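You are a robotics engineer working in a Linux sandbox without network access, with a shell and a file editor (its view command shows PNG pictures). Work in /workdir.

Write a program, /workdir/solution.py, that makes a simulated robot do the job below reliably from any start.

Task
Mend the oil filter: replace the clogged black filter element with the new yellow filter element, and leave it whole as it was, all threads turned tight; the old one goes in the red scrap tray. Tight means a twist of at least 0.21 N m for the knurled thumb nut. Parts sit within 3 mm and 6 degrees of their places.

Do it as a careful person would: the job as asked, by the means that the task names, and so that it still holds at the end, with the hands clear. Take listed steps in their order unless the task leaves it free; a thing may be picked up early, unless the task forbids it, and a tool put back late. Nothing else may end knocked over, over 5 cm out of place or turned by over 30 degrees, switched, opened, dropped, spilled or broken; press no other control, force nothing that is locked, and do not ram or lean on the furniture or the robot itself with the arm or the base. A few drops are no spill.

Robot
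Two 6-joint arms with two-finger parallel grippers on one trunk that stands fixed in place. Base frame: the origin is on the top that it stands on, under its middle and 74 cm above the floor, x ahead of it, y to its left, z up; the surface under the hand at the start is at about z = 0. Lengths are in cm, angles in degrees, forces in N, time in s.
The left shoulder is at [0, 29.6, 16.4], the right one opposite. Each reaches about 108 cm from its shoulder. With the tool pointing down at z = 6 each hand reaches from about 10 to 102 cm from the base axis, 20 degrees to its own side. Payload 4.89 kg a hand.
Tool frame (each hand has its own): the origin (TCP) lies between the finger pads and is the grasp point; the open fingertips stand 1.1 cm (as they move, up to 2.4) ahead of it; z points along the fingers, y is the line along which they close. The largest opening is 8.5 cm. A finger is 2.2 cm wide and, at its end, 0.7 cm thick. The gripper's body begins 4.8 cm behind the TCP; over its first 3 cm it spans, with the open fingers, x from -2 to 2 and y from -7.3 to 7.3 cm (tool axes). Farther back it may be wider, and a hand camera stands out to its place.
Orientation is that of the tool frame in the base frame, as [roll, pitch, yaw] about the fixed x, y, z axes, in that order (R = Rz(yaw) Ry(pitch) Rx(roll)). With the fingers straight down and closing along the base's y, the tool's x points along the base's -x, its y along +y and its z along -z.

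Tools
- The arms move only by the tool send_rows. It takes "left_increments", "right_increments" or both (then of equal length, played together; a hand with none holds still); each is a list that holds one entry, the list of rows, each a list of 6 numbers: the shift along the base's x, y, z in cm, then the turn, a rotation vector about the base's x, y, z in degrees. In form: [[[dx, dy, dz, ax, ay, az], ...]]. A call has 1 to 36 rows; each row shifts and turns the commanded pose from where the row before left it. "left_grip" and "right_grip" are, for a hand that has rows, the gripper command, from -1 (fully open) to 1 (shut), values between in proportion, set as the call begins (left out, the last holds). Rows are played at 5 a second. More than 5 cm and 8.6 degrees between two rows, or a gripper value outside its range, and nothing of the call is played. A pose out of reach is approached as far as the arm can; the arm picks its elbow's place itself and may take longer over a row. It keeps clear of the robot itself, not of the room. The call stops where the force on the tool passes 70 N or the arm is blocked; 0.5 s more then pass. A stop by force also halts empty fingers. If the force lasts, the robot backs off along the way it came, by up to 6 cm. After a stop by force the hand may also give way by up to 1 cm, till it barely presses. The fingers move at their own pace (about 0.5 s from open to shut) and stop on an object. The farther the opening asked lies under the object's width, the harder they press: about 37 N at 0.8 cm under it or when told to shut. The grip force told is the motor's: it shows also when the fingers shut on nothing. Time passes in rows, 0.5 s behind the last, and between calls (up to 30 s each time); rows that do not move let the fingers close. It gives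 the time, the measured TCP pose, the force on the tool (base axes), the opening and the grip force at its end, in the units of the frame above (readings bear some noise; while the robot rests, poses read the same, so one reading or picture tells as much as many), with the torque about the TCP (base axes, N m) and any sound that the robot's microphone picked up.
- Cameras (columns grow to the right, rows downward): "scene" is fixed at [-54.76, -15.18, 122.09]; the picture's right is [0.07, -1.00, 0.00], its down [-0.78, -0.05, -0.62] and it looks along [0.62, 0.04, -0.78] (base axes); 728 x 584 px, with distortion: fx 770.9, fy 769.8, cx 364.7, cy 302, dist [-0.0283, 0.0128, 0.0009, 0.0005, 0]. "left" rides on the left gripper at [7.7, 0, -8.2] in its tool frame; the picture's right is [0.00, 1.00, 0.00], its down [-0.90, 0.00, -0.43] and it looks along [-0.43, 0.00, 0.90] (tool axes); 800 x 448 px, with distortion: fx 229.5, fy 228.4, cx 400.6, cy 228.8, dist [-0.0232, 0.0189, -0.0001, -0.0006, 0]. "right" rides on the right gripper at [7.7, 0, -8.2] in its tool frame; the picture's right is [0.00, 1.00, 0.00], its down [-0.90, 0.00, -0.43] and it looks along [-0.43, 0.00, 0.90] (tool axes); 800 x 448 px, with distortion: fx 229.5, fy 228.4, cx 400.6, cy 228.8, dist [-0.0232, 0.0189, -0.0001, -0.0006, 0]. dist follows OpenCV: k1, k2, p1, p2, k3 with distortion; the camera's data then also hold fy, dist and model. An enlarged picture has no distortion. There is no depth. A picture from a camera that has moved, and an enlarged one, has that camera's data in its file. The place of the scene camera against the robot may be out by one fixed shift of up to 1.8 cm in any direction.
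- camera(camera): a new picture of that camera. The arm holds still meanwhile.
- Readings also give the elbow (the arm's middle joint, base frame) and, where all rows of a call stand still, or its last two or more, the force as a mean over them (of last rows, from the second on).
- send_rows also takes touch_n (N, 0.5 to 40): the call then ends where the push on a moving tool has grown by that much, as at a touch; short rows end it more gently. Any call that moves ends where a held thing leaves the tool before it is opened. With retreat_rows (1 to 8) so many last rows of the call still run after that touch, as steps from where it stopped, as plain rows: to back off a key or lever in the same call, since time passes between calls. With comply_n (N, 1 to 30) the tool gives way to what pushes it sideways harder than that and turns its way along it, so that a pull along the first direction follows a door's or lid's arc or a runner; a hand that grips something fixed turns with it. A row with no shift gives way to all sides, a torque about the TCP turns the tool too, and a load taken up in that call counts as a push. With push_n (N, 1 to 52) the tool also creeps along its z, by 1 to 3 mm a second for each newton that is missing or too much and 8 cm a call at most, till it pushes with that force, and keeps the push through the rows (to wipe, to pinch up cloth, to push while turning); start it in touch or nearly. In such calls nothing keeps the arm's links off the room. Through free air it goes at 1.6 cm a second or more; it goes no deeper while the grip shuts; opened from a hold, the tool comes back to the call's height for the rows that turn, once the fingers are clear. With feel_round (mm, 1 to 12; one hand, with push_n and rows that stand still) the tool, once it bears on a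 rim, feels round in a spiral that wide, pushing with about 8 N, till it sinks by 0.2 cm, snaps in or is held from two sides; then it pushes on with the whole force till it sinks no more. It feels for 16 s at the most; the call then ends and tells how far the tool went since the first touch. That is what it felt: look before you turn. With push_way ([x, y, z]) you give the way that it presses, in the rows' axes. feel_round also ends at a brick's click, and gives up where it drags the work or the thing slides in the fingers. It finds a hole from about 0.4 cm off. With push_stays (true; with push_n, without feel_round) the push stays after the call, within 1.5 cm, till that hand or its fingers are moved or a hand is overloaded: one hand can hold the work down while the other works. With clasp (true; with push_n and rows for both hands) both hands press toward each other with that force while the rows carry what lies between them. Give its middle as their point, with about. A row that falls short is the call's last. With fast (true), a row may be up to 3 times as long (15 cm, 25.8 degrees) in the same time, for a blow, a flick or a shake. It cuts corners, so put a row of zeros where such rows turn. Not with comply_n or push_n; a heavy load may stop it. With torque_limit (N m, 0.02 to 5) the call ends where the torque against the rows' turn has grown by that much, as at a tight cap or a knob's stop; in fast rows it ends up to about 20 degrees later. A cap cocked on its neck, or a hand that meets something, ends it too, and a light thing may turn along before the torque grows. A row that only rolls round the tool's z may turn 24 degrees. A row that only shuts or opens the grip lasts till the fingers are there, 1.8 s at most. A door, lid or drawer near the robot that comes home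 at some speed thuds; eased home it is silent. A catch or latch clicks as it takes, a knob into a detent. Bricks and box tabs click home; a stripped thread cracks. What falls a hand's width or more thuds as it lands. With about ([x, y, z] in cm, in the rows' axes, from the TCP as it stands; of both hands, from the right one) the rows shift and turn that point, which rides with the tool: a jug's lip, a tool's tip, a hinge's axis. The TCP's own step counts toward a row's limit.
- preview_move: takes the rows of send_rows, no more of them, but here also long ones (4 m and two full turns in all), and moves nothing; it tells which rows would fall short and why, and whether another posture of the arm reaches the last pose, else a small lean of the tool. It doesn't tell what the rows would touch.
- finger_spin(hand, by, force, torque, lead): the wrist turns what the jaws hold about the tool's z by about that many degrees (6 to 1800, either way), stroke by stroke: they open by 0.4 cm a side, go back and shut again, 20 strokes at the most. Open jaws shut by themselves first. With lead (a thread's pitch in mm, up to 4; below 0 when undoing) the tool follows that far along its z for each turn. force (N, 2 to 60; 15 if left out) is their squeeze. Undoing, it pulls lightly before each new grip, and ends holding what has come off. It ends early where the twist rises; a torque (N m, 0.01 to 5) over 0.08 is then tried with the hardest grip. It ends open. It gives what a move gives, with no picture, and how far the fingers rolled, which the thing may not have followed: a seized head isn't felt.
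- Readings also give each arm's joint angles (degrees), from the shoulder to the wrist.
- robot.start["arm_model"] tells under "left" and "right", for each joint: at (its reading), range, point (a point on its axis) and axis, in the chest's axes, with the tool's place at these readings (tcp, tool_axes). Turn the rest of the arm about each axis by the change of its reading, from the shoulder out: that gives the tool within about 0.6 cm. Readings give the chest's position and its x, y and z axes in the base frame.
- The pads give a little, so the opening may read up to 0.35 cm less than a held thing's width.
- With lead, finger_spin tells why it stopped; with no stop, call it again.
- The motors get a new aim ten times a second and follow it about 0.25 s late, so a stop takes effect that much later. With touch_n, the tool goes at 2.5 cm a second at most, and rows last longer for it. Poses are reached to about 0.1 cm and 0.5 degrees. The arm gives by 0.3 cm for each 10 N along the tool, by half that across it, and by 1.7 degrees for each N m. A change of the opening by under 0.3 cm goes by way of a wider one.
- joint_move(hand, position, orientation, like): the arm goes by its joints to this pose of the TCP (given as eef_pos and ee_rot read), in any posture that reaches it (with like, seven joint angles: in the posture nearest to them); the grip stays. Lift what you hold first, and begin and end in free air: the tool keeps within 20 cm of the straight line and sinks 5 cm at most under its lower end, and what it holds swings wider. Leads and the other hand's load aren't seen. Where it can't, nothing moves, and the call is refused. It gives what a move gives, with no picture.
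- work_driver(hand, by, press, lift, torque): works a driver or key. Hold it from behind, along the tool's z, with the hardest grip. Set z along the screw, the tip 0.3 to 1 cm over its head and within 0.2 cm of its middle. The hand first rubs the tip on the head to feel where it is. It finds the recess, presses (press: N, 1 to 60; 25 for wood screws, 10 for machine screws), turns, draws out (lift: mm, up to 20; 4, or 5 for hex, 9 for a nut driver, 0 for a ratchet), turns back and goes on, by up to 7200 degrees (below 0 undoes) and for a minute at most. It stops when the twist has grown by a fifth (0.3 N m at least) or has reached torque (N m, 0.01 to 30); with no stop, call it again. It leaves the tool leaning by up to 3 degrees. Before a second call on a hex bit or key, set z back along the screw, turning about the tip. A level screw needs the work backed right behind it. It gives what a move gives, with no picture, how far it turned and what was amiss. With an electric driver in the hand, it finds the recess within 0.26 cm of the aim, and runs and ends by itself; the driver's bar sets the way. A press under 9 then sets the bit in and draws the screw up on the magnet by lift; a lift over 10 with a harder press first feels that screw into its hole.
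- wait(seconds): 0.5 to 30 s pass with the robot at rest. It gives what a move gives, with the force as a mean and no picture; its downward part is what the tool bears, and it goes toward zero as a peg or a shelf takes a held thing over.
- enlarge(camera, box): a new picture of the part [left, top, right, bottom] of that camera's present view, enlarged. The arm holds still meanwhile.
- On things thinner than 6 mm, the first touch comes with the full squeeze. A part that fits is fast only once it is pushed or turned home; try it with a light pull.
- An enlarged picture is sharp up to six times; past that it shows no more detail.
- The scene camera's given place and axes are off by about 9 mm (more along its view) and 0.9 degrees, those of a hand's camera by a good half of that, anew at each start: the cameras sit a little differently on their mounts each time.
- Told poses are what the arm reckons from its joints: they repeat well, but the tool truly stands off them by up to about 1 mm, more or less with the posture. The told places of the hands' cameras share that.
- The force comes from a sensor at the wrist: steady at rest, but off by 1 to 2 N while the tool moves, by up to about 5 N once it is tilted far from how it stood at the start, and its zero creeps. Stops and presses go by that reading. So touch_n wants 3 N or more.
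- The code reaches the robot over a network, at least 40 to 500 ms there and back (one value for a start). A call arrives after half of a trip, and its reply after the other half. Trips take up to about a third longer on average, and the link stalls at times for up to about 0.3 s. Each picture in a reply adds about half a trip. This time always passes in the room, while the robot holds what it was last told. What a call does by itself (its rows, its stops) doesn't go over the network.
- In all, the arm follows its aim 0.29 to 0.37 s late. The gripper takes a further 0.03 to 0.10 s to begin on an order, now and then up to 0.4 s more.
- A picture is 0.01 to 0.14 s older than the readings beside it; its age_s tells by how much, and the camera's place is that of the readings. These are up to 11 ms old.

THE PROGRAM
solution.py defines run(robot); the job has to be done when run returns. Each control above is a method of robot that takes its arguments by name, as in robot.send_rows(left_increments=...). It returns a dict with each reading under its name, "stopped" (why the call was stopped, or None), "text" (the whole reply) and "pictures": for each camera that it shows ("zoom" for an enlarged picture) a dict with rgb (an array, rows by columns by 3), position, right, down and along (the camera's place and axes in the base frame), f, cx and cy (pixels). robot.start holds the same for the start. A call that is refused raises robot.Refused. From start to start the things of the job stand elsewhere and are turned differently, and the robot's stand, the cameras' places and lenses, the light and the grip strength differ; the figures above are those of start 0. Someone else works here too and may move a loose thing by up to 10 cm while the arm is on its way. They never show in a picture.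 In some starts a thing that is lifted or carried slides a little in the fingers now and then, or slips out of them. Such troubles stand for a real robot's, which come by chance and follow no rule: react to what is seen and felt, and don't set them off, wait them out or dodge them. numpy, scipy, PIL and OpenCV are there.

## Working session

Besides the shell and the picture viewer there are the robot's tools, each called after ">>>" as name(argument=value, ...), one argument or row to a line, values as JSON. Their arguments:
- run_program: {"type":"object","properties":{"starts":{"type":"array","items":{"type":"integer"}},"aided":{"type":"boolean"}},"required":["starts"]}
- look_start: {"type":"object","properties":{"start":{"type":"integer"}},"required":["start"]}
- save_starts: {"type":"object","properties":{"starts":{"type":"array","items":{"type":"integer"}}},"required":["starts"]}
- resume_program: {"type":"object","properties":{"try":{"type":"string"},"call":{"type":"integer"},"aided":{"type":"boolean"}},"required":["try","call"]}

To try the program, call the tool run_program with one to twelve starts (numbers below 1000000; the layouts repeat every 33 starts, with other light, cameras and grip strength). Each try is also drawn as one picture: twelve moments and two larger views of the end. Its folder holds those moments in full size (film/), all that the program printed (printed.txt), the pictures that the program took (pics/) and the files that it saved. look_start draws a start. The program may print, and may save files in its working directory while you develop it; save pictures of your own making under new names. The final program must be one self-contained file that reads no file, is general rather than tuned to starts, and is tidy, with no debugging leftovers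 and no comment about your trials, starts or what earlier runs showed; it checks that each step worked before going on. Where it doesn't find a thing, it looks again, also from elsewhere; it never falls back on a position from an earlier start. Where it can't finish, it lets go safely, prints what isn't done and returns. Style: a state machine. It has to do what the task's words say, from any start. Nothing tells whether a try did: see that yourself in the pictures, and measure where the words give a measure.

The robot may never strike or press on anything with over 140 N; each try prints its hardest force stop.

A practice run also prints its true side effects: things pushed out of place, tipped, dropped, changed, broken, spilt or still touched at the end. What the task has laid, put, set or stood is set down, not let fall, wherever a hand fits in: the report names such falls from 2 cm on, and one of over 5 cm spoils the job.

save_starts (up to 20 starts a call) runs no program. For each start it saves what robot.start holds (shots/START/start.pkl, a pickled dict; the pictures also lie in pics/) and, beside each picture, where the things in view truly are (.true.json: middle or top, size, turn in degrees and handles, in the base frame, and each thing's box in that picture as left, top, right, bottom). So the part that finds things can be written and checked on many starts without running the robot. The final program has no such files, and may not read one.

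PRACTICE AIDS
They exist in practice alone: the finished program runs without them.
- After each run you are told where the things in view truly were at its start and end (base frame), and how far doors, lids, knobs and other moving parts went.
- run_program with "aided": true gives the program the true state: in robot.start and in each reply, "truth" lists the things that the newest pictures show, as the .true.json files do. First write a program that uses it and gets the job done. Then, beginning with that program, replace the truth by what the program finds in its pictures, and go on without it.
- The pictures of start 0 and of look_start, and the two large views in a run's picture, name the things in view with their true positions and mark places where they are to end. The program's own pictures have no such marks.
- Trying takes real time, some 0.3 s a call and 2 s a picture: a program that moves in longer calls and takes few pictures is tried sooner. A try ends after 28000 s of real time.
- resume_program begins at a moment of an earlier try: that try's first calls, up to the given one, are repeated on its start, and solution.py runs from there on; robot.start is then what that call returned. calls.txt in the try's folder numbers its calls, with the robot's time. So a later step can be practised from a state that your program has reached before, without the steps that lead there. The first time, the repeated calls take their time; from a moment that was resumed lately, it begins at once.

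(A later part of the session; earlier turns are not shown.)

View /workdir/dev/m0.png

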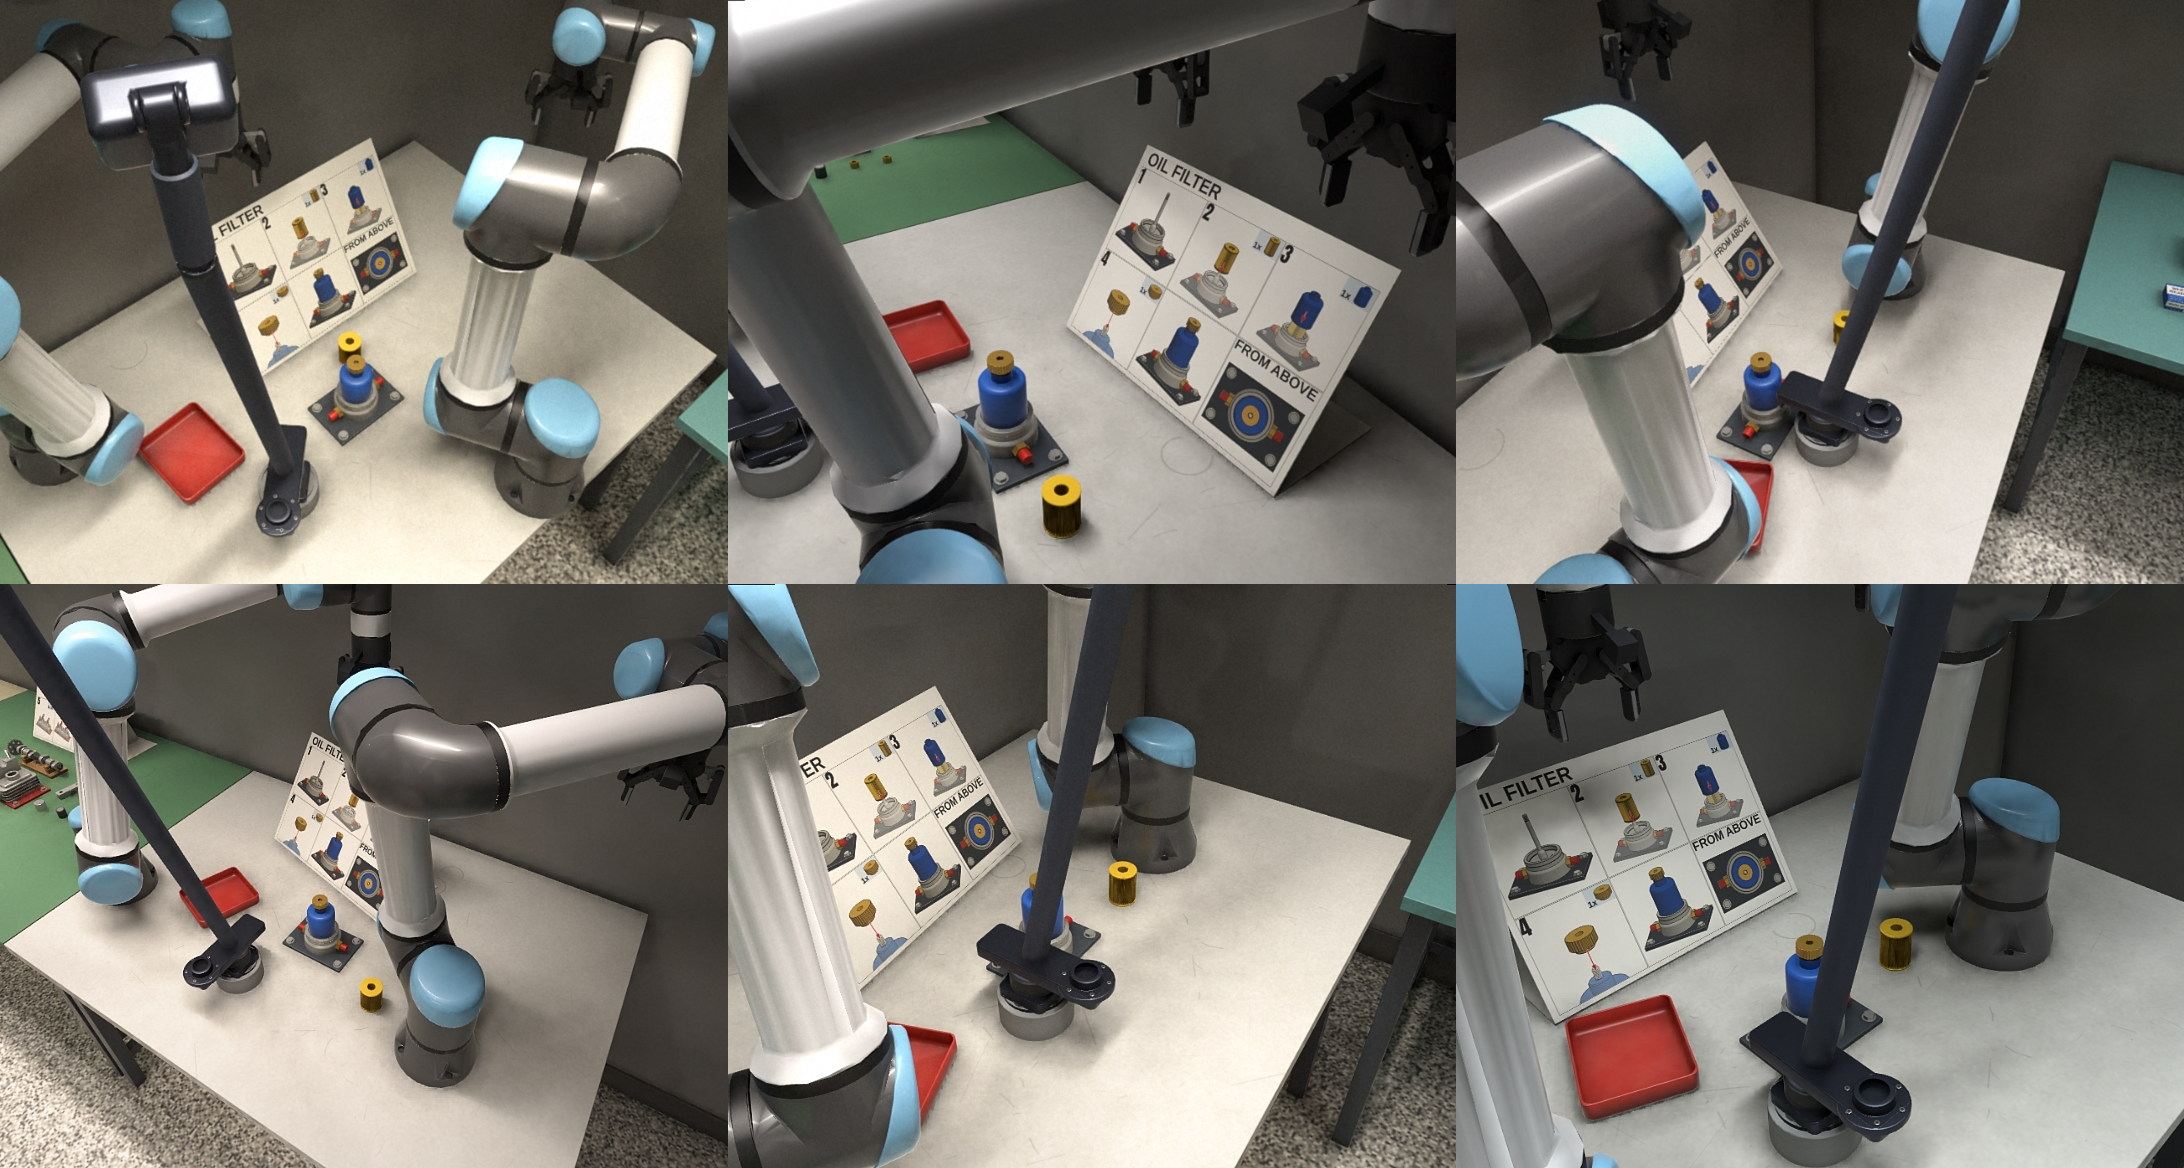

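View /workdir/dev/m6.png

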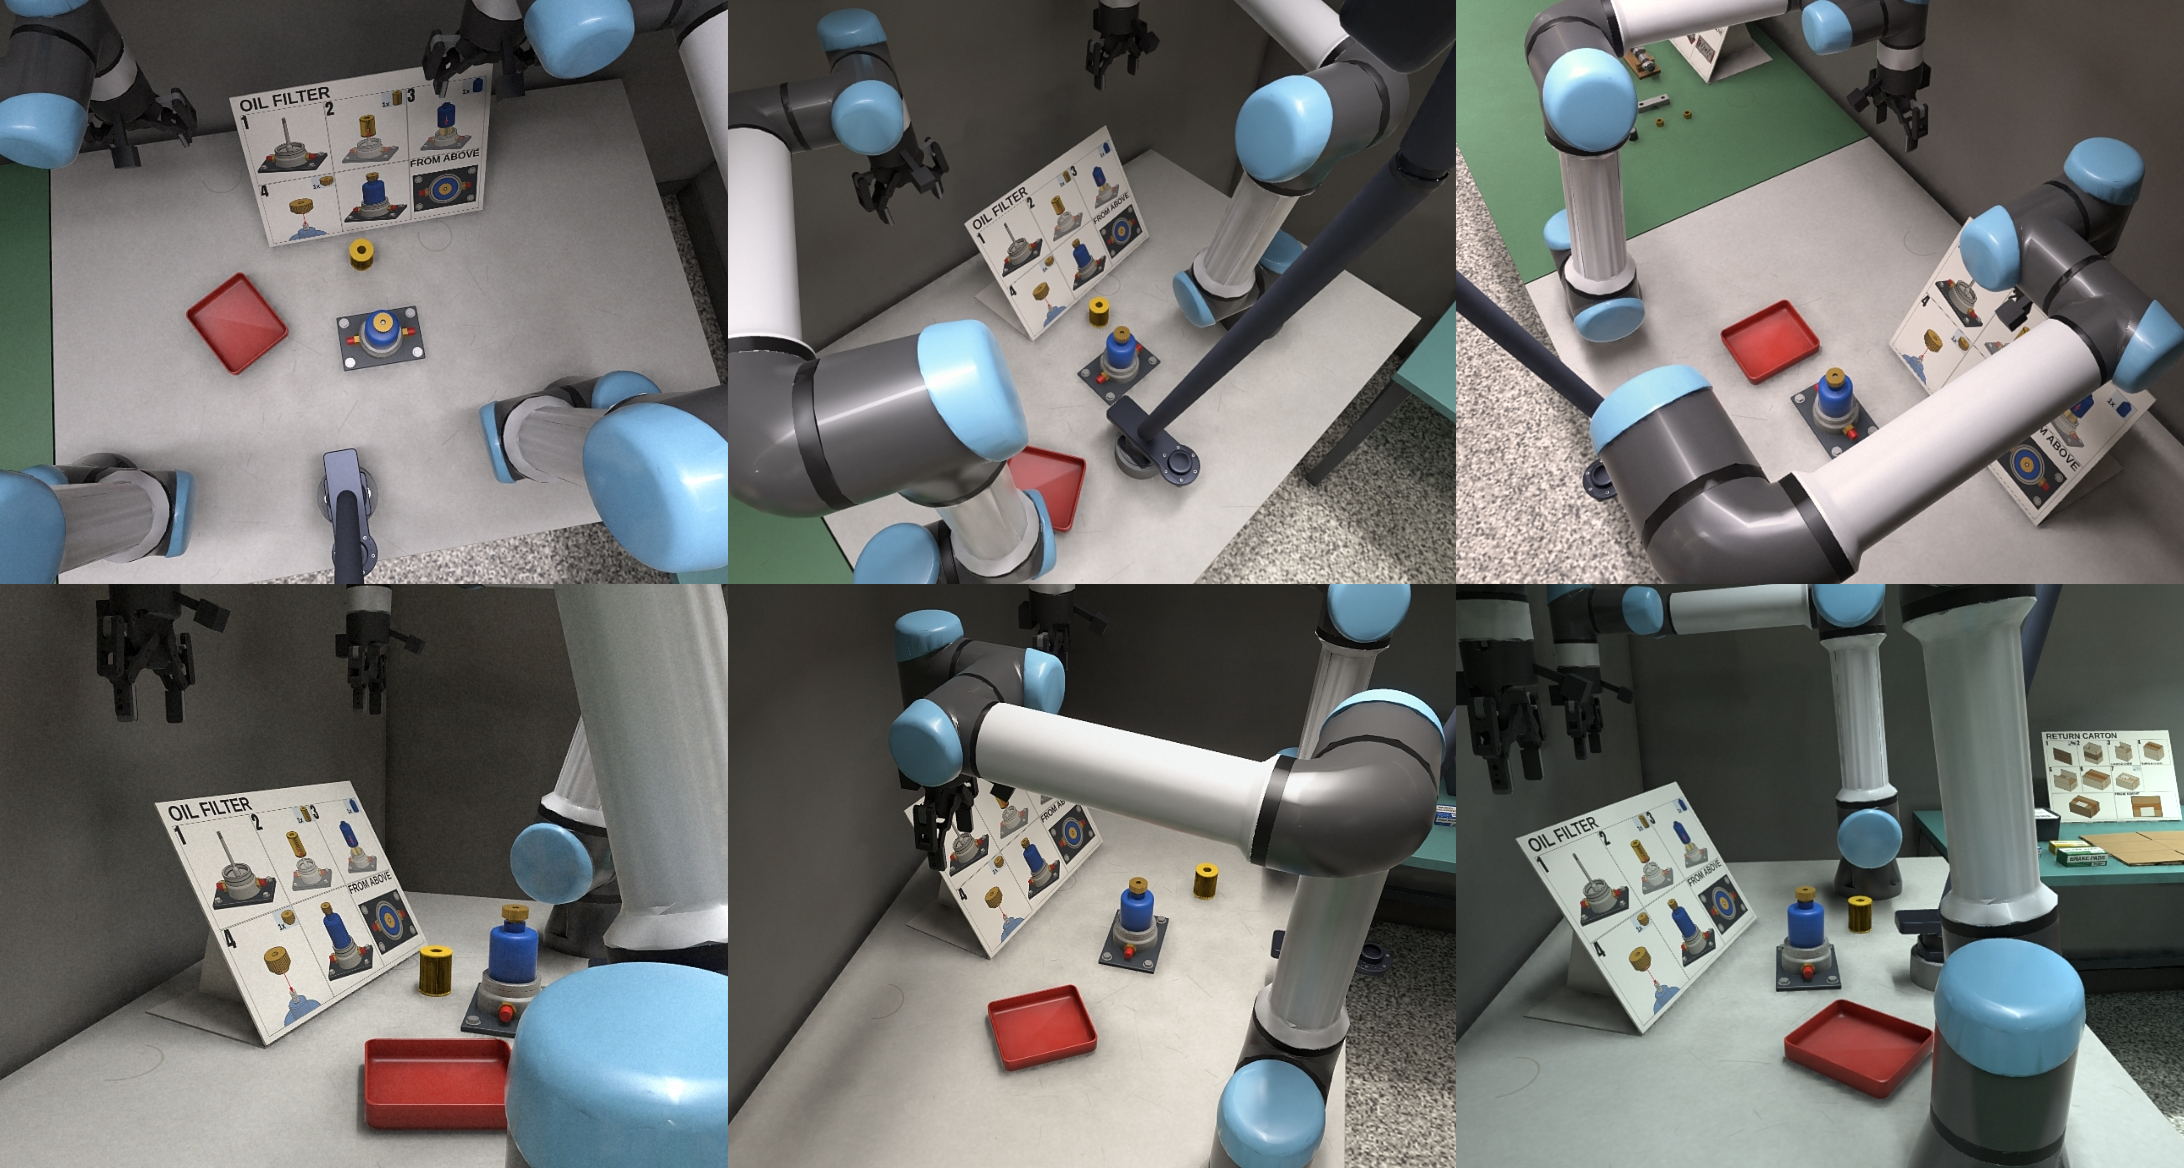

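View /workdir/dev/m12.png

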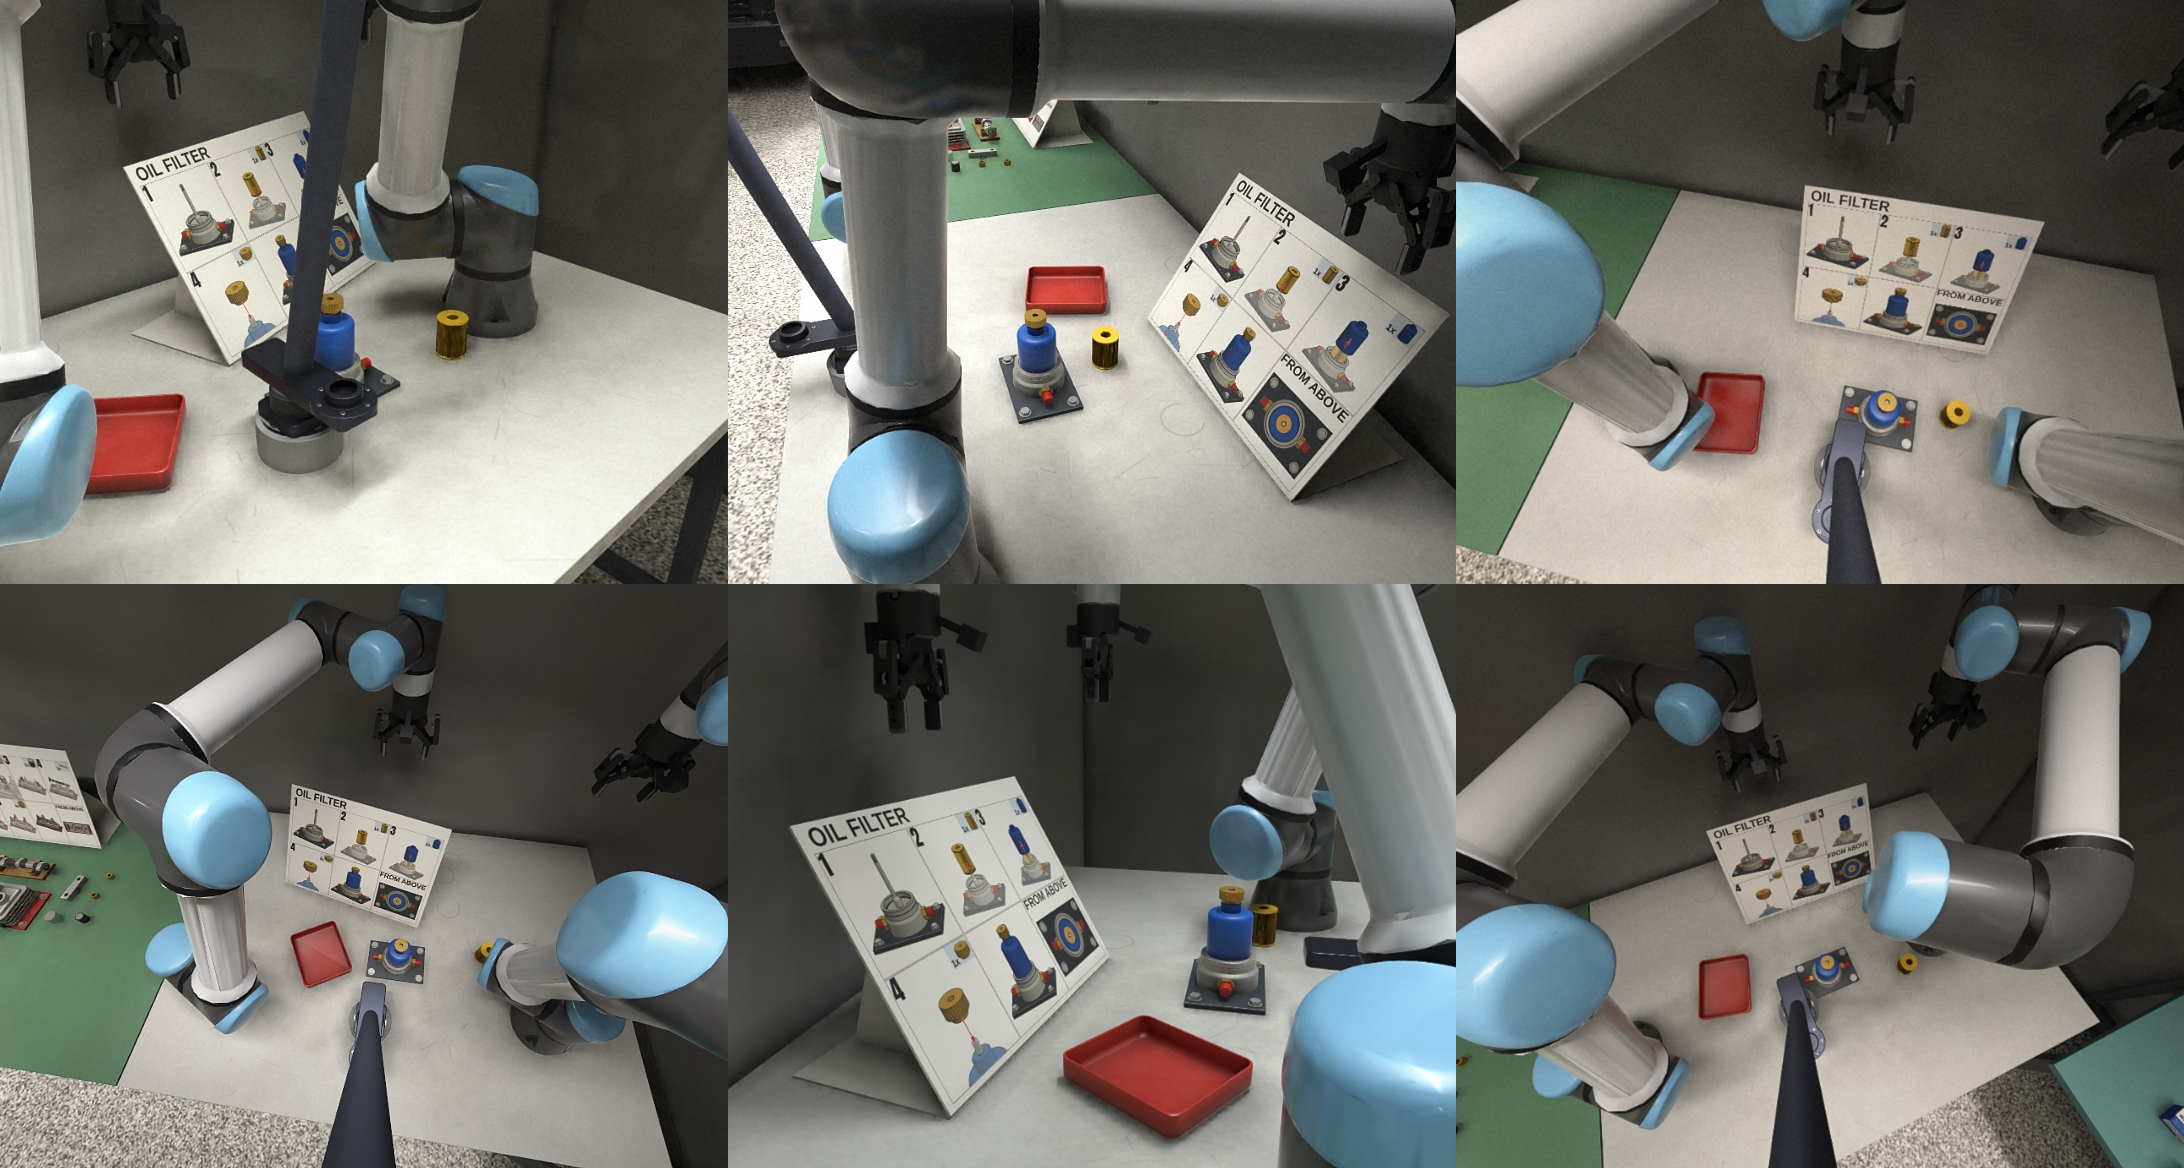

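```bash
cd /workdir; cat > solution.py <<'EOF'
import numpy as np
from scipy.spatial.transform import Rotation as Rot
def run(robot):
    r=robot.enlarge(camera="scene", box=[410,140,680,356])
    print(r["text"]); print({k:v for k,v in r["pictures"]["zoom"].items() if k!="rgb"}, r["pictures"]["zoom"]["rgb"].shape)
    r=robot.enlarge(camera="scene", box=[200,330,380,520])
    st=robot.start
    p=np.array(st["right_eef_pos"])
    T={t["name"]:t for t in st["truth"]}
    c=np.array(T["knurled thumb nut"]["centre"])
    tgt=np.array([c[0]+3,c[1],30.])
    r=robot.send_rows(right_increments=[[[0,0,(38-p[2])/3,0,0,0]]*3])
    print(r["text"]); print(r.keys(), r["pictures"].keys())
    r=robot.send_rows(left_increments=[[[0,3,0,0,0,0]]*10])
    p=np.array(r["right_eef_pos"])
    d=np.array([tgt[0]-p[0],tgt[1]-p[1],0])
    pv=robot.preview_move(right_increments=[[list(d)+[0,0,0]]])
    print(pv)
    r=robot.send_rows(right_increments=[[list(d/12)+[0,0,0]]*12])
    print(r["text"])
    r=robot.camera(camera="right")
    print(r["text"], r.keys())
    r=robot.send_rows(right_increments=[[[-1,0,-4,0,0,0]]*3])
    print(r["text"])
    r=robot.camera(camera="right")
    r=robot.enlarge(camera="right", box=[250,50,550,350])
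    print({k:v for k,v in r["pictures"]["zoom"].items() if k!="rgb"}, r["pictures"]["zoom"]["rgb"].shape)
    r=robot.camera(camera="scene")
EOF
```

```text
(no output)
```

>>> run_program(
  starts=[1],
  aided=true,
)

```text
start 1: the program ran to its end; ended at 15 s after 11 calls; force stops 0; side effects: none; picture: runs/003_start1/film.png
truly, at the start (base frame, cm): yellow filter element middle [25.8, -25.1, 2.9], turned -117.0 degrees; blue filter housing middle [26.0, -10.0, 8.1], turned -90.0 degrees; knurled thumb nut middle [26.0, -10.0, 12.8], turned -90.0 degrees; red scrap tray top [21.9, 14.4, 0.4], turned -92.0 degrees; leaflet middle [56.1, -12.8, 13.3], turned -84.0 degrees
truly, at the end (base frame, cm): yellow filter element middle [25.8, -25.1, 2.9], turned -117.0 degrees; blue filter housing middle [26.0, -10.0, 8.1], turned -90.0 degrees; knurled thumb nut middle [26.0, -10.0, 12.8], turned -90.0 degrees; red scrap tray top [21.9, 14.4, 0.4], turned -92.0 degrees; leaflet middle [56.1, -12.8, 13.3], turned -84.0 degrees; red scrap tray middle [21.9, 14.4, 1.4], turned -92.0 degrees
ch', 'every row is in reach': '', 'truth': [{'name': 'yellow filter element', 'centre': [25.8, -25.1, 2.9], 'size': [4.4, 4.4, 5.8], 'yaw': -117.0, 'tilt': 0, 'foot_top_z': [0.0, 5.8]}, {'name': 'blue filter housing', 'centre': [26.0, -10.0, 8.1], 'size': [5.8, 5.8, 7.8], 'yaw': -90.0, 'tilt': 0, 'foot_top_z': [4.2, 12.0]}, {'name': 'knurled thumb nut', 'centre': [26.0, -10.0, 12.8], 'size': [3.2, 3.2, 1.7], 'yaw': -90.0, 'tilt': 0, 'foot_top_z': [12.0, 13.7]}, {'name': 'red scrap tray', 'top': [21.9, 14.4, 0.4], 'size': [12.4, 14.4], 'yaw': -92.0}, {'name': 'leaflet', 'centre': [56.1, -12.8, 13.3], 'size': [42.0, 19.3, 26.5], 'yaw': -84.0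, 'tilt': 0, 'foot_top_z': [0.0, 26.5]}], 'pictures': {}}
time_s: 10.3
left_eef_pos: [56.1, 31.33, 35.22]
left_ee_rot: [180.0, 0.0, -180.0]
left_ft_force: [0.1, 0.3, 0.0]
left_ft_torque: [-0.04, 0.01, 0.01]
left_grip_width: 8.53
left_gripper_force: 0.1
left_joint angles: [-3.1, 0.3, 0.0, 89.0, 89.2, 90.0, -3.1]
left_elbow: [6.21, 41.29, 58.89]
right_eef_pos: [28.94, -10.03, 37.97]
right_ee_rot: [-179.8, 0.1, -179.9]
right_ft_force: [0.3, -0.5, -0.1]
right_ft_torque: [0.09, 0.05, 0.0]
right_grip_width: 8.53
right_gripper_force: 0.0
right_joint angles: [34.6, -16.2, 0.0, 98.9, 82.7, 90.3, 34.6]
right_elbow: [-4.1, -48.1, 57.2]
right joints allow a turn about the tool's z of: [140.0, -210.0]
chest position: [-0.0, 0.0, 16.38]
chest axes: [[1.0, 0.0, 0.0], [0.0, 1.0, 0.0], [0.0, 0.0, 1.0]]
taken dict_keys(['stopped', 'text', 'taken', 'truth', 'pictures'])
time_s: 12.8
left_eef_pos: [56.1, 31.33, 35.22]
left_ee_rot: [180.0, 0.0, -180.0]
left_ft_force: [0.2, 0.4, -0.1]
left_ft_torque: [-0.05, 0.04, 0.01]
left_grip_width: 8.53
left_gripper_force: 0.1
left_joint angles: [-3.2, 0.3, 0.0, 89.0, 89.2, 90.0, -3.2]
left_elbow: [6.21, 41.29, 58.89]
right_eef_pos: [25.93, -9.99, 26.0]
right_ee_rot: [-179.8, 0.1, -179.9]
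right_ft_force: [0.5, 0.0, 0.7]
right_ft_torque: [0.0, 0.06, 0.0]
right_grip_width: 8.53
right_gripper_force: 0.1
right_joint angles: [37.4, -18.3, 0.0, 117.9, 99.6, 90.2, 37.3]
right_elbow: [-5.01, -49.6, 56.81]
right joints allow a turn about the tool's z of: [130.0, -210.0]
chest position: [-0.0, 0.0, 16.38]
chest axes: [[1.0, 0.0, 0.0], [0.0, 1.0, 0.0], [0.0, 0.0, 1.0]]
{'position': array([18.3 , -9.95, 34.09]), 'right': array([-0.0021,  1.    , -0.    ]), 'down': array([0.9011, 0.0019, 0.4335]), 'along': array([ 4.335e-01,  9.000e-04, -9.011e-01]), 'f': 338.4, 'cx': 400.5, 'cy': 266.8, 'age_s': 0.054} (448, 800, 3)
```

```bash
cd /workdir; ls runs/003_start1 runs/003_start1/*/; cat runs/003_start1/calls.txt | cut -c1-200; head -c 2500 runs/003_start1/printed.txt
```

```text
runs/003_start1:
calls.txt
film
film.png
pics
printed.txt
solution.py

runs/003_start1/film/:
00_0s.png
01_0s.png
02_6s.png
03_6s.png
04_6s.png
05_13s.png
06_13s.png
07_15s.png
08_15s.png
09_15s.png
10_15s.png
11_15s.png

runs/003_start1/pics/:
000_left.json
000_left.png
000_right.json
000_right.png
000_scene.json
000_scene.png
001_zoom.json
001_zoom.png
002_zoom.json
002_zoom.png
008_right.json
008_right.png
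011_right.json
011_right.png
012_zoom.json
012_zoom.png
013_scene.json
013_scene.png
1 0.3 s enlarge
2 1.1 s enlarge
3 3.1 s send_rows
4 6.2 s send_rows
5 6.7 s preview_move
6 10.3 s send_rows
7 10.8 s camera
8 12.8 s send_rows
9 13.4 s camera
10 14.1 s enlarge
11 14.8 s camera
2.67 times; it has an f, cx and cy of its own
{'position': array([  0.37, -73.94,  69.23]), 'right': array([ 0.8628, -0.5055,  0.    ]), 'down': array([-0.2953, -0.5041, -0.8116]), 'along': array([ 0.4103,  0.7003, -0.5842]), 'f': 2000.6, 'cx': -120.0, 'cy': 436.2, 'age_s': 0.104} (581, 728, 3)
time_s: 3.1
left_eef_pos: [56.07, 1.38, 35.18]
left_ee_rot: [180.0, 0.0, -180.0]
left_ft_force: [-0.1, 0.3, 0.0]
left_ft_torque: [-0.04, -0.01, 0.01]
left_grip_width: 8.53
left_gripper_force: 0.2
left_joint angles: [27.0, 19.2, 0.0, 66.7, 85.9, 90.0, 27.0]
left_elbow: [18.11, 34.99, 56.51]
right_eef_pos: [46.01, -41.08, 38.0]
right_ee_rot: [-179.9, 0.0, -179.9]
right_ft_force: [0.0, 0.0, 0.1]
right_ft_torque: [0.01, 0.0, 0.0]
right_grip_width: 8.53
right_gripper_force: 0.0
right_joint angles: [-18.2, -15.3, 0.0, 98.2, 83.0, 90.1, -18.3]
right_elbow: [-4.39, -37.8, 57.39]
right joints allow a turn about the tool's z of: [190.0, -150.0]
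chest position: [-0.0, 0.0, 16.38]
chest axes: [[1.0, 0.0, 0.0], [0.0, 1.0, 0.0], [0.0, 0.0, 1.0]]
dict_keys(['stopped', 'text', 'time_s', 'left_eef_pos', 'left_ee_rot', 'left_ft_force', 'left_ft_torque', 'left_grip_width', 'left_gripper_force', 'left_joint angles', 'left_elbow', 'right_eef_pos', 'right_ee_rot', 'right_ft_force', 'right_ft_torque', 'right_grip_width', 'right_gripper_force', 'right_joint angles', 'right_elbow', "right joints allow a turn about the tool's z of", 'chest position', 'chest axes', 'truth', 'pictures']) dict_keys([])
{'stopped': None, 'text': 'every row is in reach', 'every row is in reach': '', 'truth': [{'name': 'yellow filter element', 'centre': [25.8, -25.1, 2.9], 'size': [4.4, 4.4, 5.8], 'yaw': -117.0, 'tilt': 0, 'foot_top_z': [0.0, 5.8]}, {'name': 'blue filter housing', 'centre': [26.0, -10.0, 8.1], 'size': [5.8, 5.8, 7.8], 'yaw': -90.0, 'tilt': 0, 'foot_top_z': [4.2, 12.0]}, {'name': 'knurled thumb nut', 'centre': [26.0, -10.0, 12.8], 'size': [3.2, 3.2, 1.7], 'yaw': -90.0, 'tilt': 0, 'foot_top_z': [12.0, 13.7]}, {'name': 'red scrap tray', 'top': [21.9, 14.4, 0.4], 'size': [12.4, 14.4], 'yaw': -92.0}, {'name': 'leaflet', 'centre': [56.1, -12.8, 13.3], 'size': [42.0, 19.3, 26.5], 'yaw': -84.0, 'tilt': 0, 'foot_top_z': [0.0, 26.5]}], 'pictures': {}}
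time_s: 10.3
left_eef_pos: [56.1, 31.33, 35.22]
left_ee_rot: [180.0, 0.0, -180.0]
left_ft_force: [0.1, 0.3, 0.0]
left_ft_torque: [-0.04, 0.01, 0.01]
left_grip_width: 8.53
left_gripper_force: 0.1
left_joint angles: [-3.1, 0.3, 0.0, 89.0, 89.2, 90.0, -3.1]
left_
```

View /workdir/runs/003_start1/pics/001_zoom.png

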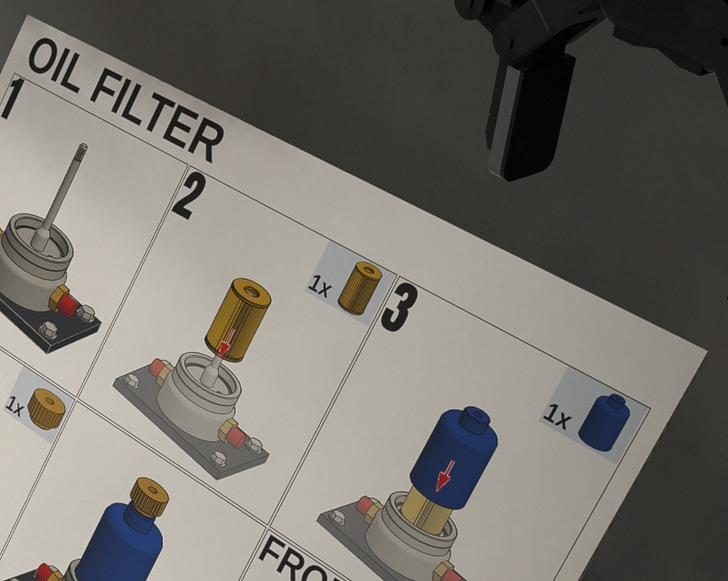

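View /workdir/runs/003_start1/pics/002_zoom.png

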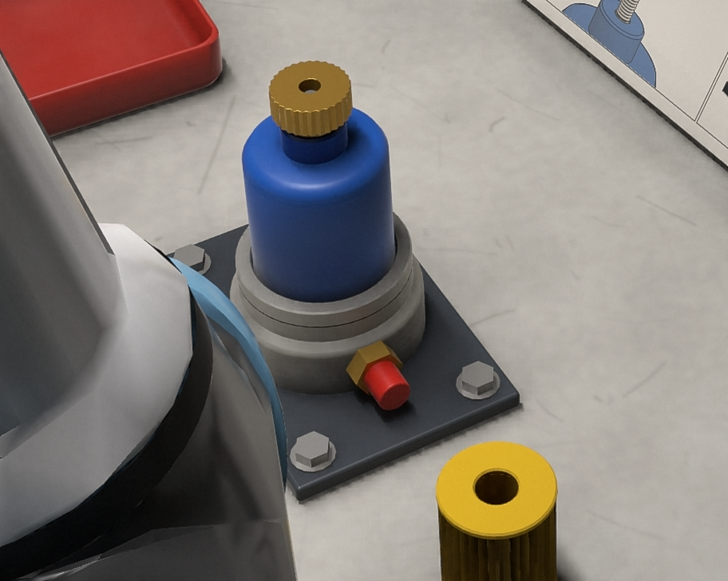

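View /workdir/runs/003_start1/pics/008_right.png

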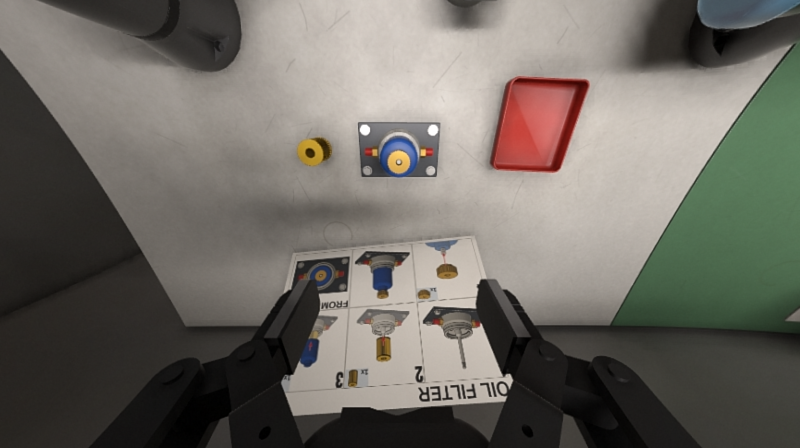

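View /workdir/runs/003_start1/pics/012_zoom.png

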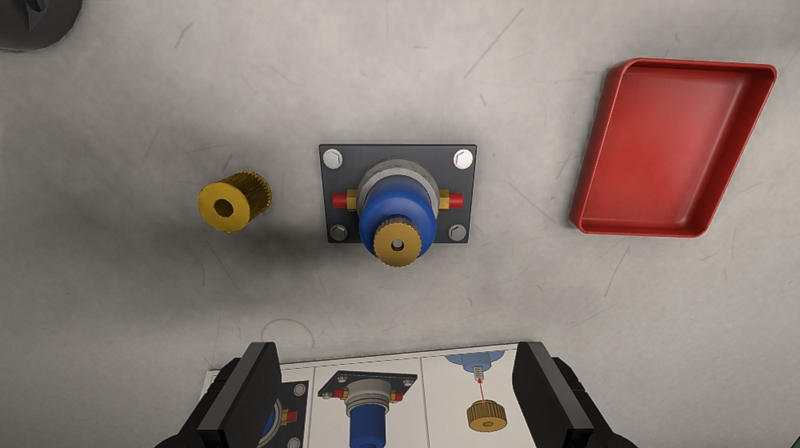

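View /workdir/runs/003_start1/film.png

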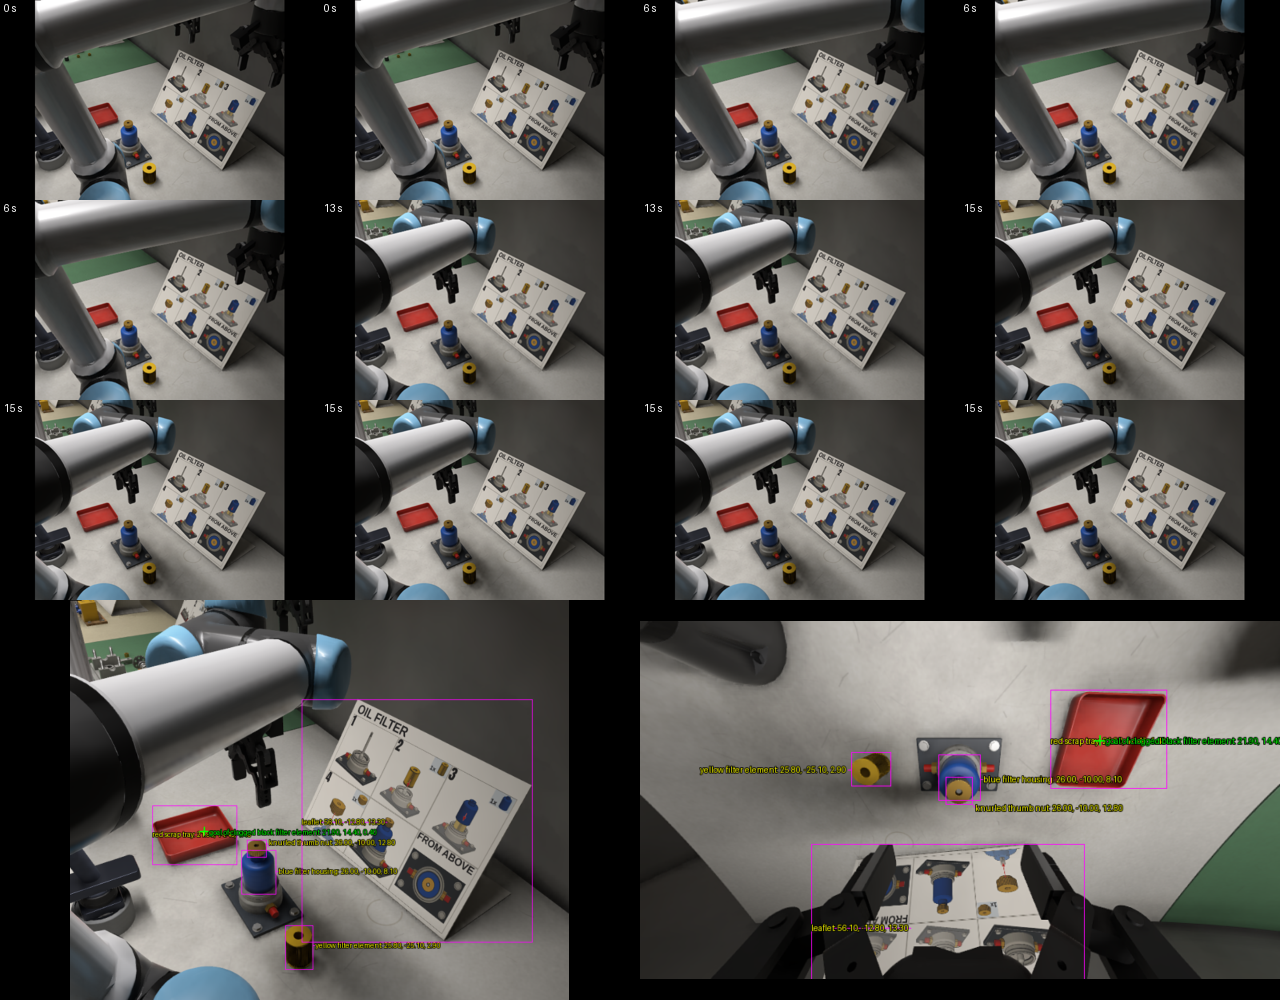

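```bash
cd /workdir; cat > dev/lib0.py <<'EOF'
import numpy as np, time
from scipy.spatial.transform import Rotation as Rot
class B:
    def __init__(s,robot):
        s.r=robot; s.last=robot.start; s.truth=robot.start.get("truth")
    def upd(s,r,tag="",h=None):
        if "left_eef_pos" in r: s.last=r
        if "truth" in r: s.truth=r["truth"]
        if h:
            extra=[l for l in r["text"].split("\n") if not l.startswith(("left_","right_","chest","time_s","left joints","right joints"))]
            print(f"[{r['time_s']}] {tag} {h} p={r[h+'_eef_pos']} r={r[h+'_ee_rot']} F={r[h+'_ft_force']} T={r[h+'_ft_torque']} w={r[h+'_grip_width']} g={r[h+'_gripper_force']} stop={r['stopped']} {extra}")
        return r
    def pos(s,h): return np.array(s.last[h+"_eef_pos"])
    def rot(s,h): return Rot.from_euler("xyz",s.last[h+"_ee_rot"],degrees=True)
    def T(s,n):
        for t in s.truth:
            if n in t["name"]: return t
    def show(s):
        for t in s.truth:
            if t["name"]!="leaflet": print("      ",{k:v for k,v in t.items() if k!="box"})
    def go(s,h,p,yaw=None,step=3.0,grip=None,tag="go",still=0,R=None,**kw):
        d=np.array(p,float)-s.pos(h)
        if yaw is not None: R=Rot.from_euler("xyz",[180,0,180+yaw],degrees=True)
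        rv=np.zeros(3) if R is None else (R*s.rot(h).inv()).as_rotvec(degrees=True)
        n=int(max(1,np.ceil(np.linalg.norm(d)/step),np.ceil(np.linalg.norm(rv)/8)))
        n=min(n,36-still)
        rows=[list(map(float,np.r_[d,rv]/n))]*n+[[0.]*6]*still
        a={h+"_increments":[rows]}
        if grip is not None: a[h+"_grip"]=grip
        return s.upd(s.r.send_rows(**a,**kw),tag,h)
    def by(s,h,d,n=1,tag="by",grip=None,**kw):
        d=np.r_[d,[0]*(6-len(d))]
        a={h+"_increments":[[list(map(float,d/n))]*n]}
        if grip is not None: a[h+"_grip"]=grip
        return s.upd(s.r.send_rows(**a,**kw),tag,h)
    def grip(s,h,g,n=3): return s.by(h,[0,0,0],n,"grip",g)
    def cam(s,c): return s.upd(s.r.camera(camera=c))
    def zoom(s,c,box): return s.upd(s.r.enlarge(camera=c,box=[int(v) for v in box]))
def gw(w): return float(np.clip(1-2*w/8.5,-1,1))
EOF
cat dev/lib0.py > solution.py; cat >> solution.py <<'EOF'
def run(robot):
    b=B(robot); h="right"
    c=np.array(b.T("nut")["centre"])
    b.by("left",[0,30,0],10)
    b.go(h,[c[0],c[1],38],0)
    b.go(h,[c[0],c[1],17],0,grip=gw(5.5))
    b.go(h,[c[0],c[1],17],0)
    b.zoom(h,[250,120,550,290])
    b.go(h,[c[0],c[1],13.6],0,step=1)
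    b.zoom("scene",[200,300,360,460])
    b.grip(h,1)
    b.zoom("scene",[220,300,330,410])
    for k in range(3):
        r=b.upd(robot.finger_spin(hand=h,by=-720,force=30,lead=-1.0),"spin",h)
        b.cam(h); b.show()
    b.zoom("scene",[220,300,330,410])
EOF
```

```text
(no output)
```

>>> run_program(
  starts=[1],
  aided=true,
)

```text
start 1: the program ran to its end; ended at 203 s after 16 calls; force stops 0; side effects: none; picture: runs/004_start1/film.png
truly, at the start (base frame, cm): yellow filter element middle [25.8, -25.1, 2.9], turned -117.0 degrees; blue filter housing middle [26.0, -10.0, 8.1], turned -90.0 degrees; knurled thumb nut middle [26.0, -10.0, 12.8], turned -90.0 degrees; red scrap tray top [21.9, 14.4, 0.4], turned -92.0 degrees; leaflet middle [56.1, -12.8, 13.3], turned -84.0 degrees
truly, at the end (base frame, cm): yellow filter element middle [25.8, -25.1, 2.9], turned -117.0 degrees; blue filter housing middle [26.0, -10.0, 8.1], turned -90.0 degrees; knurled thumb nut middle [26.0, -10.0, 13.6], turned -88.0 degrees; red scrap tray top [21.9, 14.4, 0.4], turned -92.0 degrees; red scrap tray middle [21.9, 14.4, 1.4], turned -92.0 degrees; leaflet middle [56.1, -12.8, 13.3], turned -84.0 degrees
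] r=[179.4, 0.6, -0.8] F=[-0.2, -0.5, 0.1] T=[0.06, -0.02, -0.01] w=4.75 g=0.1 stop=None ['fingers rolled: -720.0', 'strokes: 5']
       {'name': 'yellow filter element', 'centre': [25.8, -25.1, 2.9], 'size': [4.4, 4.4, 5.8], 'yaw': -117.0, 'tilt': 0, 'foot_top_z': [0.0, 5.8]}
       {'name': 'blue filter housing', 'centre': [26.0, -10.0, 8.1], 'size': [5.8, 5.8, 7.8], 'yaw': -90.0, 'tilt': 0, 'foot_top_z': [4.2, 12.0]}
       {'name': 'knurled thumb nut', 'centre': [26.0, -10.0, 13.1], 'size': [3.2, 3.2, 1.7], 'yaw': -90.0, 'tilt': 0, 'foot_top_z': [12.2, 13.9]}
       {'name': 'red scrap tray', 'top': [21.9, 14.4, 0.4], 'size': [12.4, 14.4], 'yaw': -92.0}
       {'name': 'red scrap tray', 'centre': [21.9, 14.4, 1.4], 'size': [13.0, 15.0, 2.8], 'yaw': -92.0, 'tilt': 0, 'foot_top_z': [0.0, 2.8]}
[136.0] spin right p=[25.99, -9.99, 14.13] r=[179.6, -0.3, -0.7] F=[-0.2, -0.2, 0.6] T=[0.03, -0.04, 0.0] w=4.75 g=0.1 stop=None ['fingers rolled: -720.0', 'strokes: 5']
       {'name': 'yellow filter element', 'centre': [25.8, -25.1, 2.9], 'size': [4.4, 4.4, 5.8], 'yaw': -117.0, 'tilt': 0, 'foot_top_z': [0.0, 5.8]}
       {'name': 'blue filter housing', 'centre': [26.0, -10.0, 8.1], 'size': [5.8, 5.8, 7.8], 'yaw': -90.0, 'tilt': 0, 'foot_top_z': [4.2, 12.0]}
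       {'name': 'knurled thumb nut', 'centre': [26.0, -10.0, 13.3], 'size': [3.2, 3.2, 1.7], 'yaw': -89.0, 'tilt': 0, 'foot_top_z': [12.5, 14.2]}
       {'name': 'red scrap tray', 'top': [21.9, 14.4, 0.4], 'size': [12.4, 14.4], 'yaw': -92.0}
       {'name': 'red scrap tray', 'centre': [21.9, 14.4, 1.4], 'size': [13.0, 15.0, 2.8], 'yaw': -92.0, 'tilt': 0, 'foot_top_z': [0.0, 2.8]}
[200.9] spin right p=[26.02, -10.0, 14.34] r=[-179.6, -0.9, -0.6] F=[0.1, -0.5, 0.1] T=[0.06, 0.01, 0.0] w=4.75 g=0.0 stop=None ['fingers rolled: -720.0', 'strokes: 5']
       {'name': 'yellow filter element', 'centre': [25.8, -25.1, 2.9], 'size': [4.4, 4.4, 5.8], 'yaw': -117.0, 'tilt': 0, 'foot_top_z': [0.0, 5.8]}
       {'name': 'blue filter housing', 'centre': [26.0, -10.0, 8.1], 'size': [5.8, 5.8, 7.8], 'yaw': -90.0, 'tilt': 0, 'foot_top_z': [4.2, 12.0]}
       {'name': 'knurled thumb nut', 'centre': [26.0, -10.0, 13.6], 'size': [3.2, 3.2, 1.7], 'yaw': -88.0, 'tilt': 0, 'foot_top_z': [12.7, 14.4]}
       {'name': 'red scrap tray', 'top': [21.9, 14.4, 0.4], 'size': [12.4, 14.4], 'yaw': -92.0}
       {'name': 'red scrap tray', 'centre': [21.9, 14.4, 1.4], 'size': [13.0, 15.0, 2.8], 'yaw': -92.0, 'tilt': 0, 'foot_top_z': [0.0, 2.8]}
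```

```bash
cd /workdir; grep '^\[' runs/004_start1/printed.txt; ls runs/004_start1/pics | grep png; cat > dev/mont.py <<'EOF'
import sys,glob
from PIL import Image, ImageDraw
# usage: mont.py out cols width files...
out,cols,w=sys.argv[1],int(sys.argv[2]),int(sys.argv[3]); fs=sys.argv[4:]
ims=[Image.open(f).convert("RGB") for f in fs]
ims=[i.resize((w,int(i.height*w/i.width)),Image.LANCZOS) for i in ims]
rows=[ims[k:k+cols] for k in range(0,len(ims),cols)]
H=[max(i.height for i in r) for r in rows]
M=Image.new("RGB",(w*cols,sum(H))); y=0; k=0
for r,h in zip(rows,H):
    for j,i in enumerate(r):
        M.paste(i,(j*w,y)); ImageDraw.Draw(M).text((j*w+3,y+3),"/".join(fs[k].split("/")[-3::2])[-34:],fill=(0,255,0)); k+=1
    y+=h
M.save(out)
EOF
python3 dev/mont.py dev/a.png 3 500 $(ls runs/004_start1/pics/*.png | grep -v 000_)
```

```text
[2.9] by left p=[56.06, 31.37, 35.17] r=[-179.8, 0.0, -180.0] F=[-0.4, 0.5, -0.4] T=[-0.07, -0.06, 0.02] w=8.53 g=0.1 stop=None []
[6.8] go right p=[25.93, -10.01, 38.02] r=[-179.8, 0.1, -179.9] F=[-0.2, -0.6, -0.1] T=[0.1, -0.03, -0.01] w=8.53 g=0.0 stop=None []
[9.5] go right p=[26.03, -10.01, 16.99] r=[-179.9, 0.0, -179.9] F=[0.1, -0.3, 0.6] T=[0.03, 0.02, -0.01] w=5.51 g=0.0 stop=None []
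[10.8] go right p=[26.03, -10.01, 16.98] r=[-179.9, 0.1, -179.9] F=[0.1, -0.2, 0.3] T=[0.03, 0.02, 0.0] w=5.51 g=0.0 stop=None []
[13.5] go right p=[26.02, -10.04, 13.54] r=[179.8, -0.4, 179.6] F=[0.5, -0.1, 0.4] T=[0.0, 0.07, -0.01] w=5.51 g=0.1 stop=None []
[16.2] grip right p=[26.03, -10.0, 13.59] r=[179.8, -0.4, 179.6] F=[0.9, 1.7, 0.3] T=[-0.18, 0.09, 0.08] w=3.17 g=40.7 stop=None []
[71.5] spin right p=[26.03, -10.0, 13.81] r=[179.4, 0.6, -0.8] F=[-0.2, -0.5, 0.1] T=[0.06, -0.02, -0.01] w=4.75 g=0.1 stop=None ['fingers rolled: -720.0', 'strokes: 5']
[136.0] spin right p=[25.99, -9.99, 14.13] r=[179.6, -0.3, -0.7] F=[-0.2, -0.2, 0.6] T=[0.03, -0.04, 0.0] w=4.75 g=0.1 stop=None ['fingers rolled: -720.0', 'strokes: 5']
[200.9] spin right p=[26.02, -10.0, 14.34] r=[-179.6, -0.9, -0.6] F=[0.1, -0.5, 0.1] T=[0.06, 0.01, 0.0] w=4.75 g=0.0 stop=None ['fingers rolled: -720.0', 'strokes: 5']
000_left.png
000_right.png
000_scene.png
006_zoom.png
009_zoom.png
011_zoom.png
014_right.png
017_right.png
020_right.png
021_zoom.png
```

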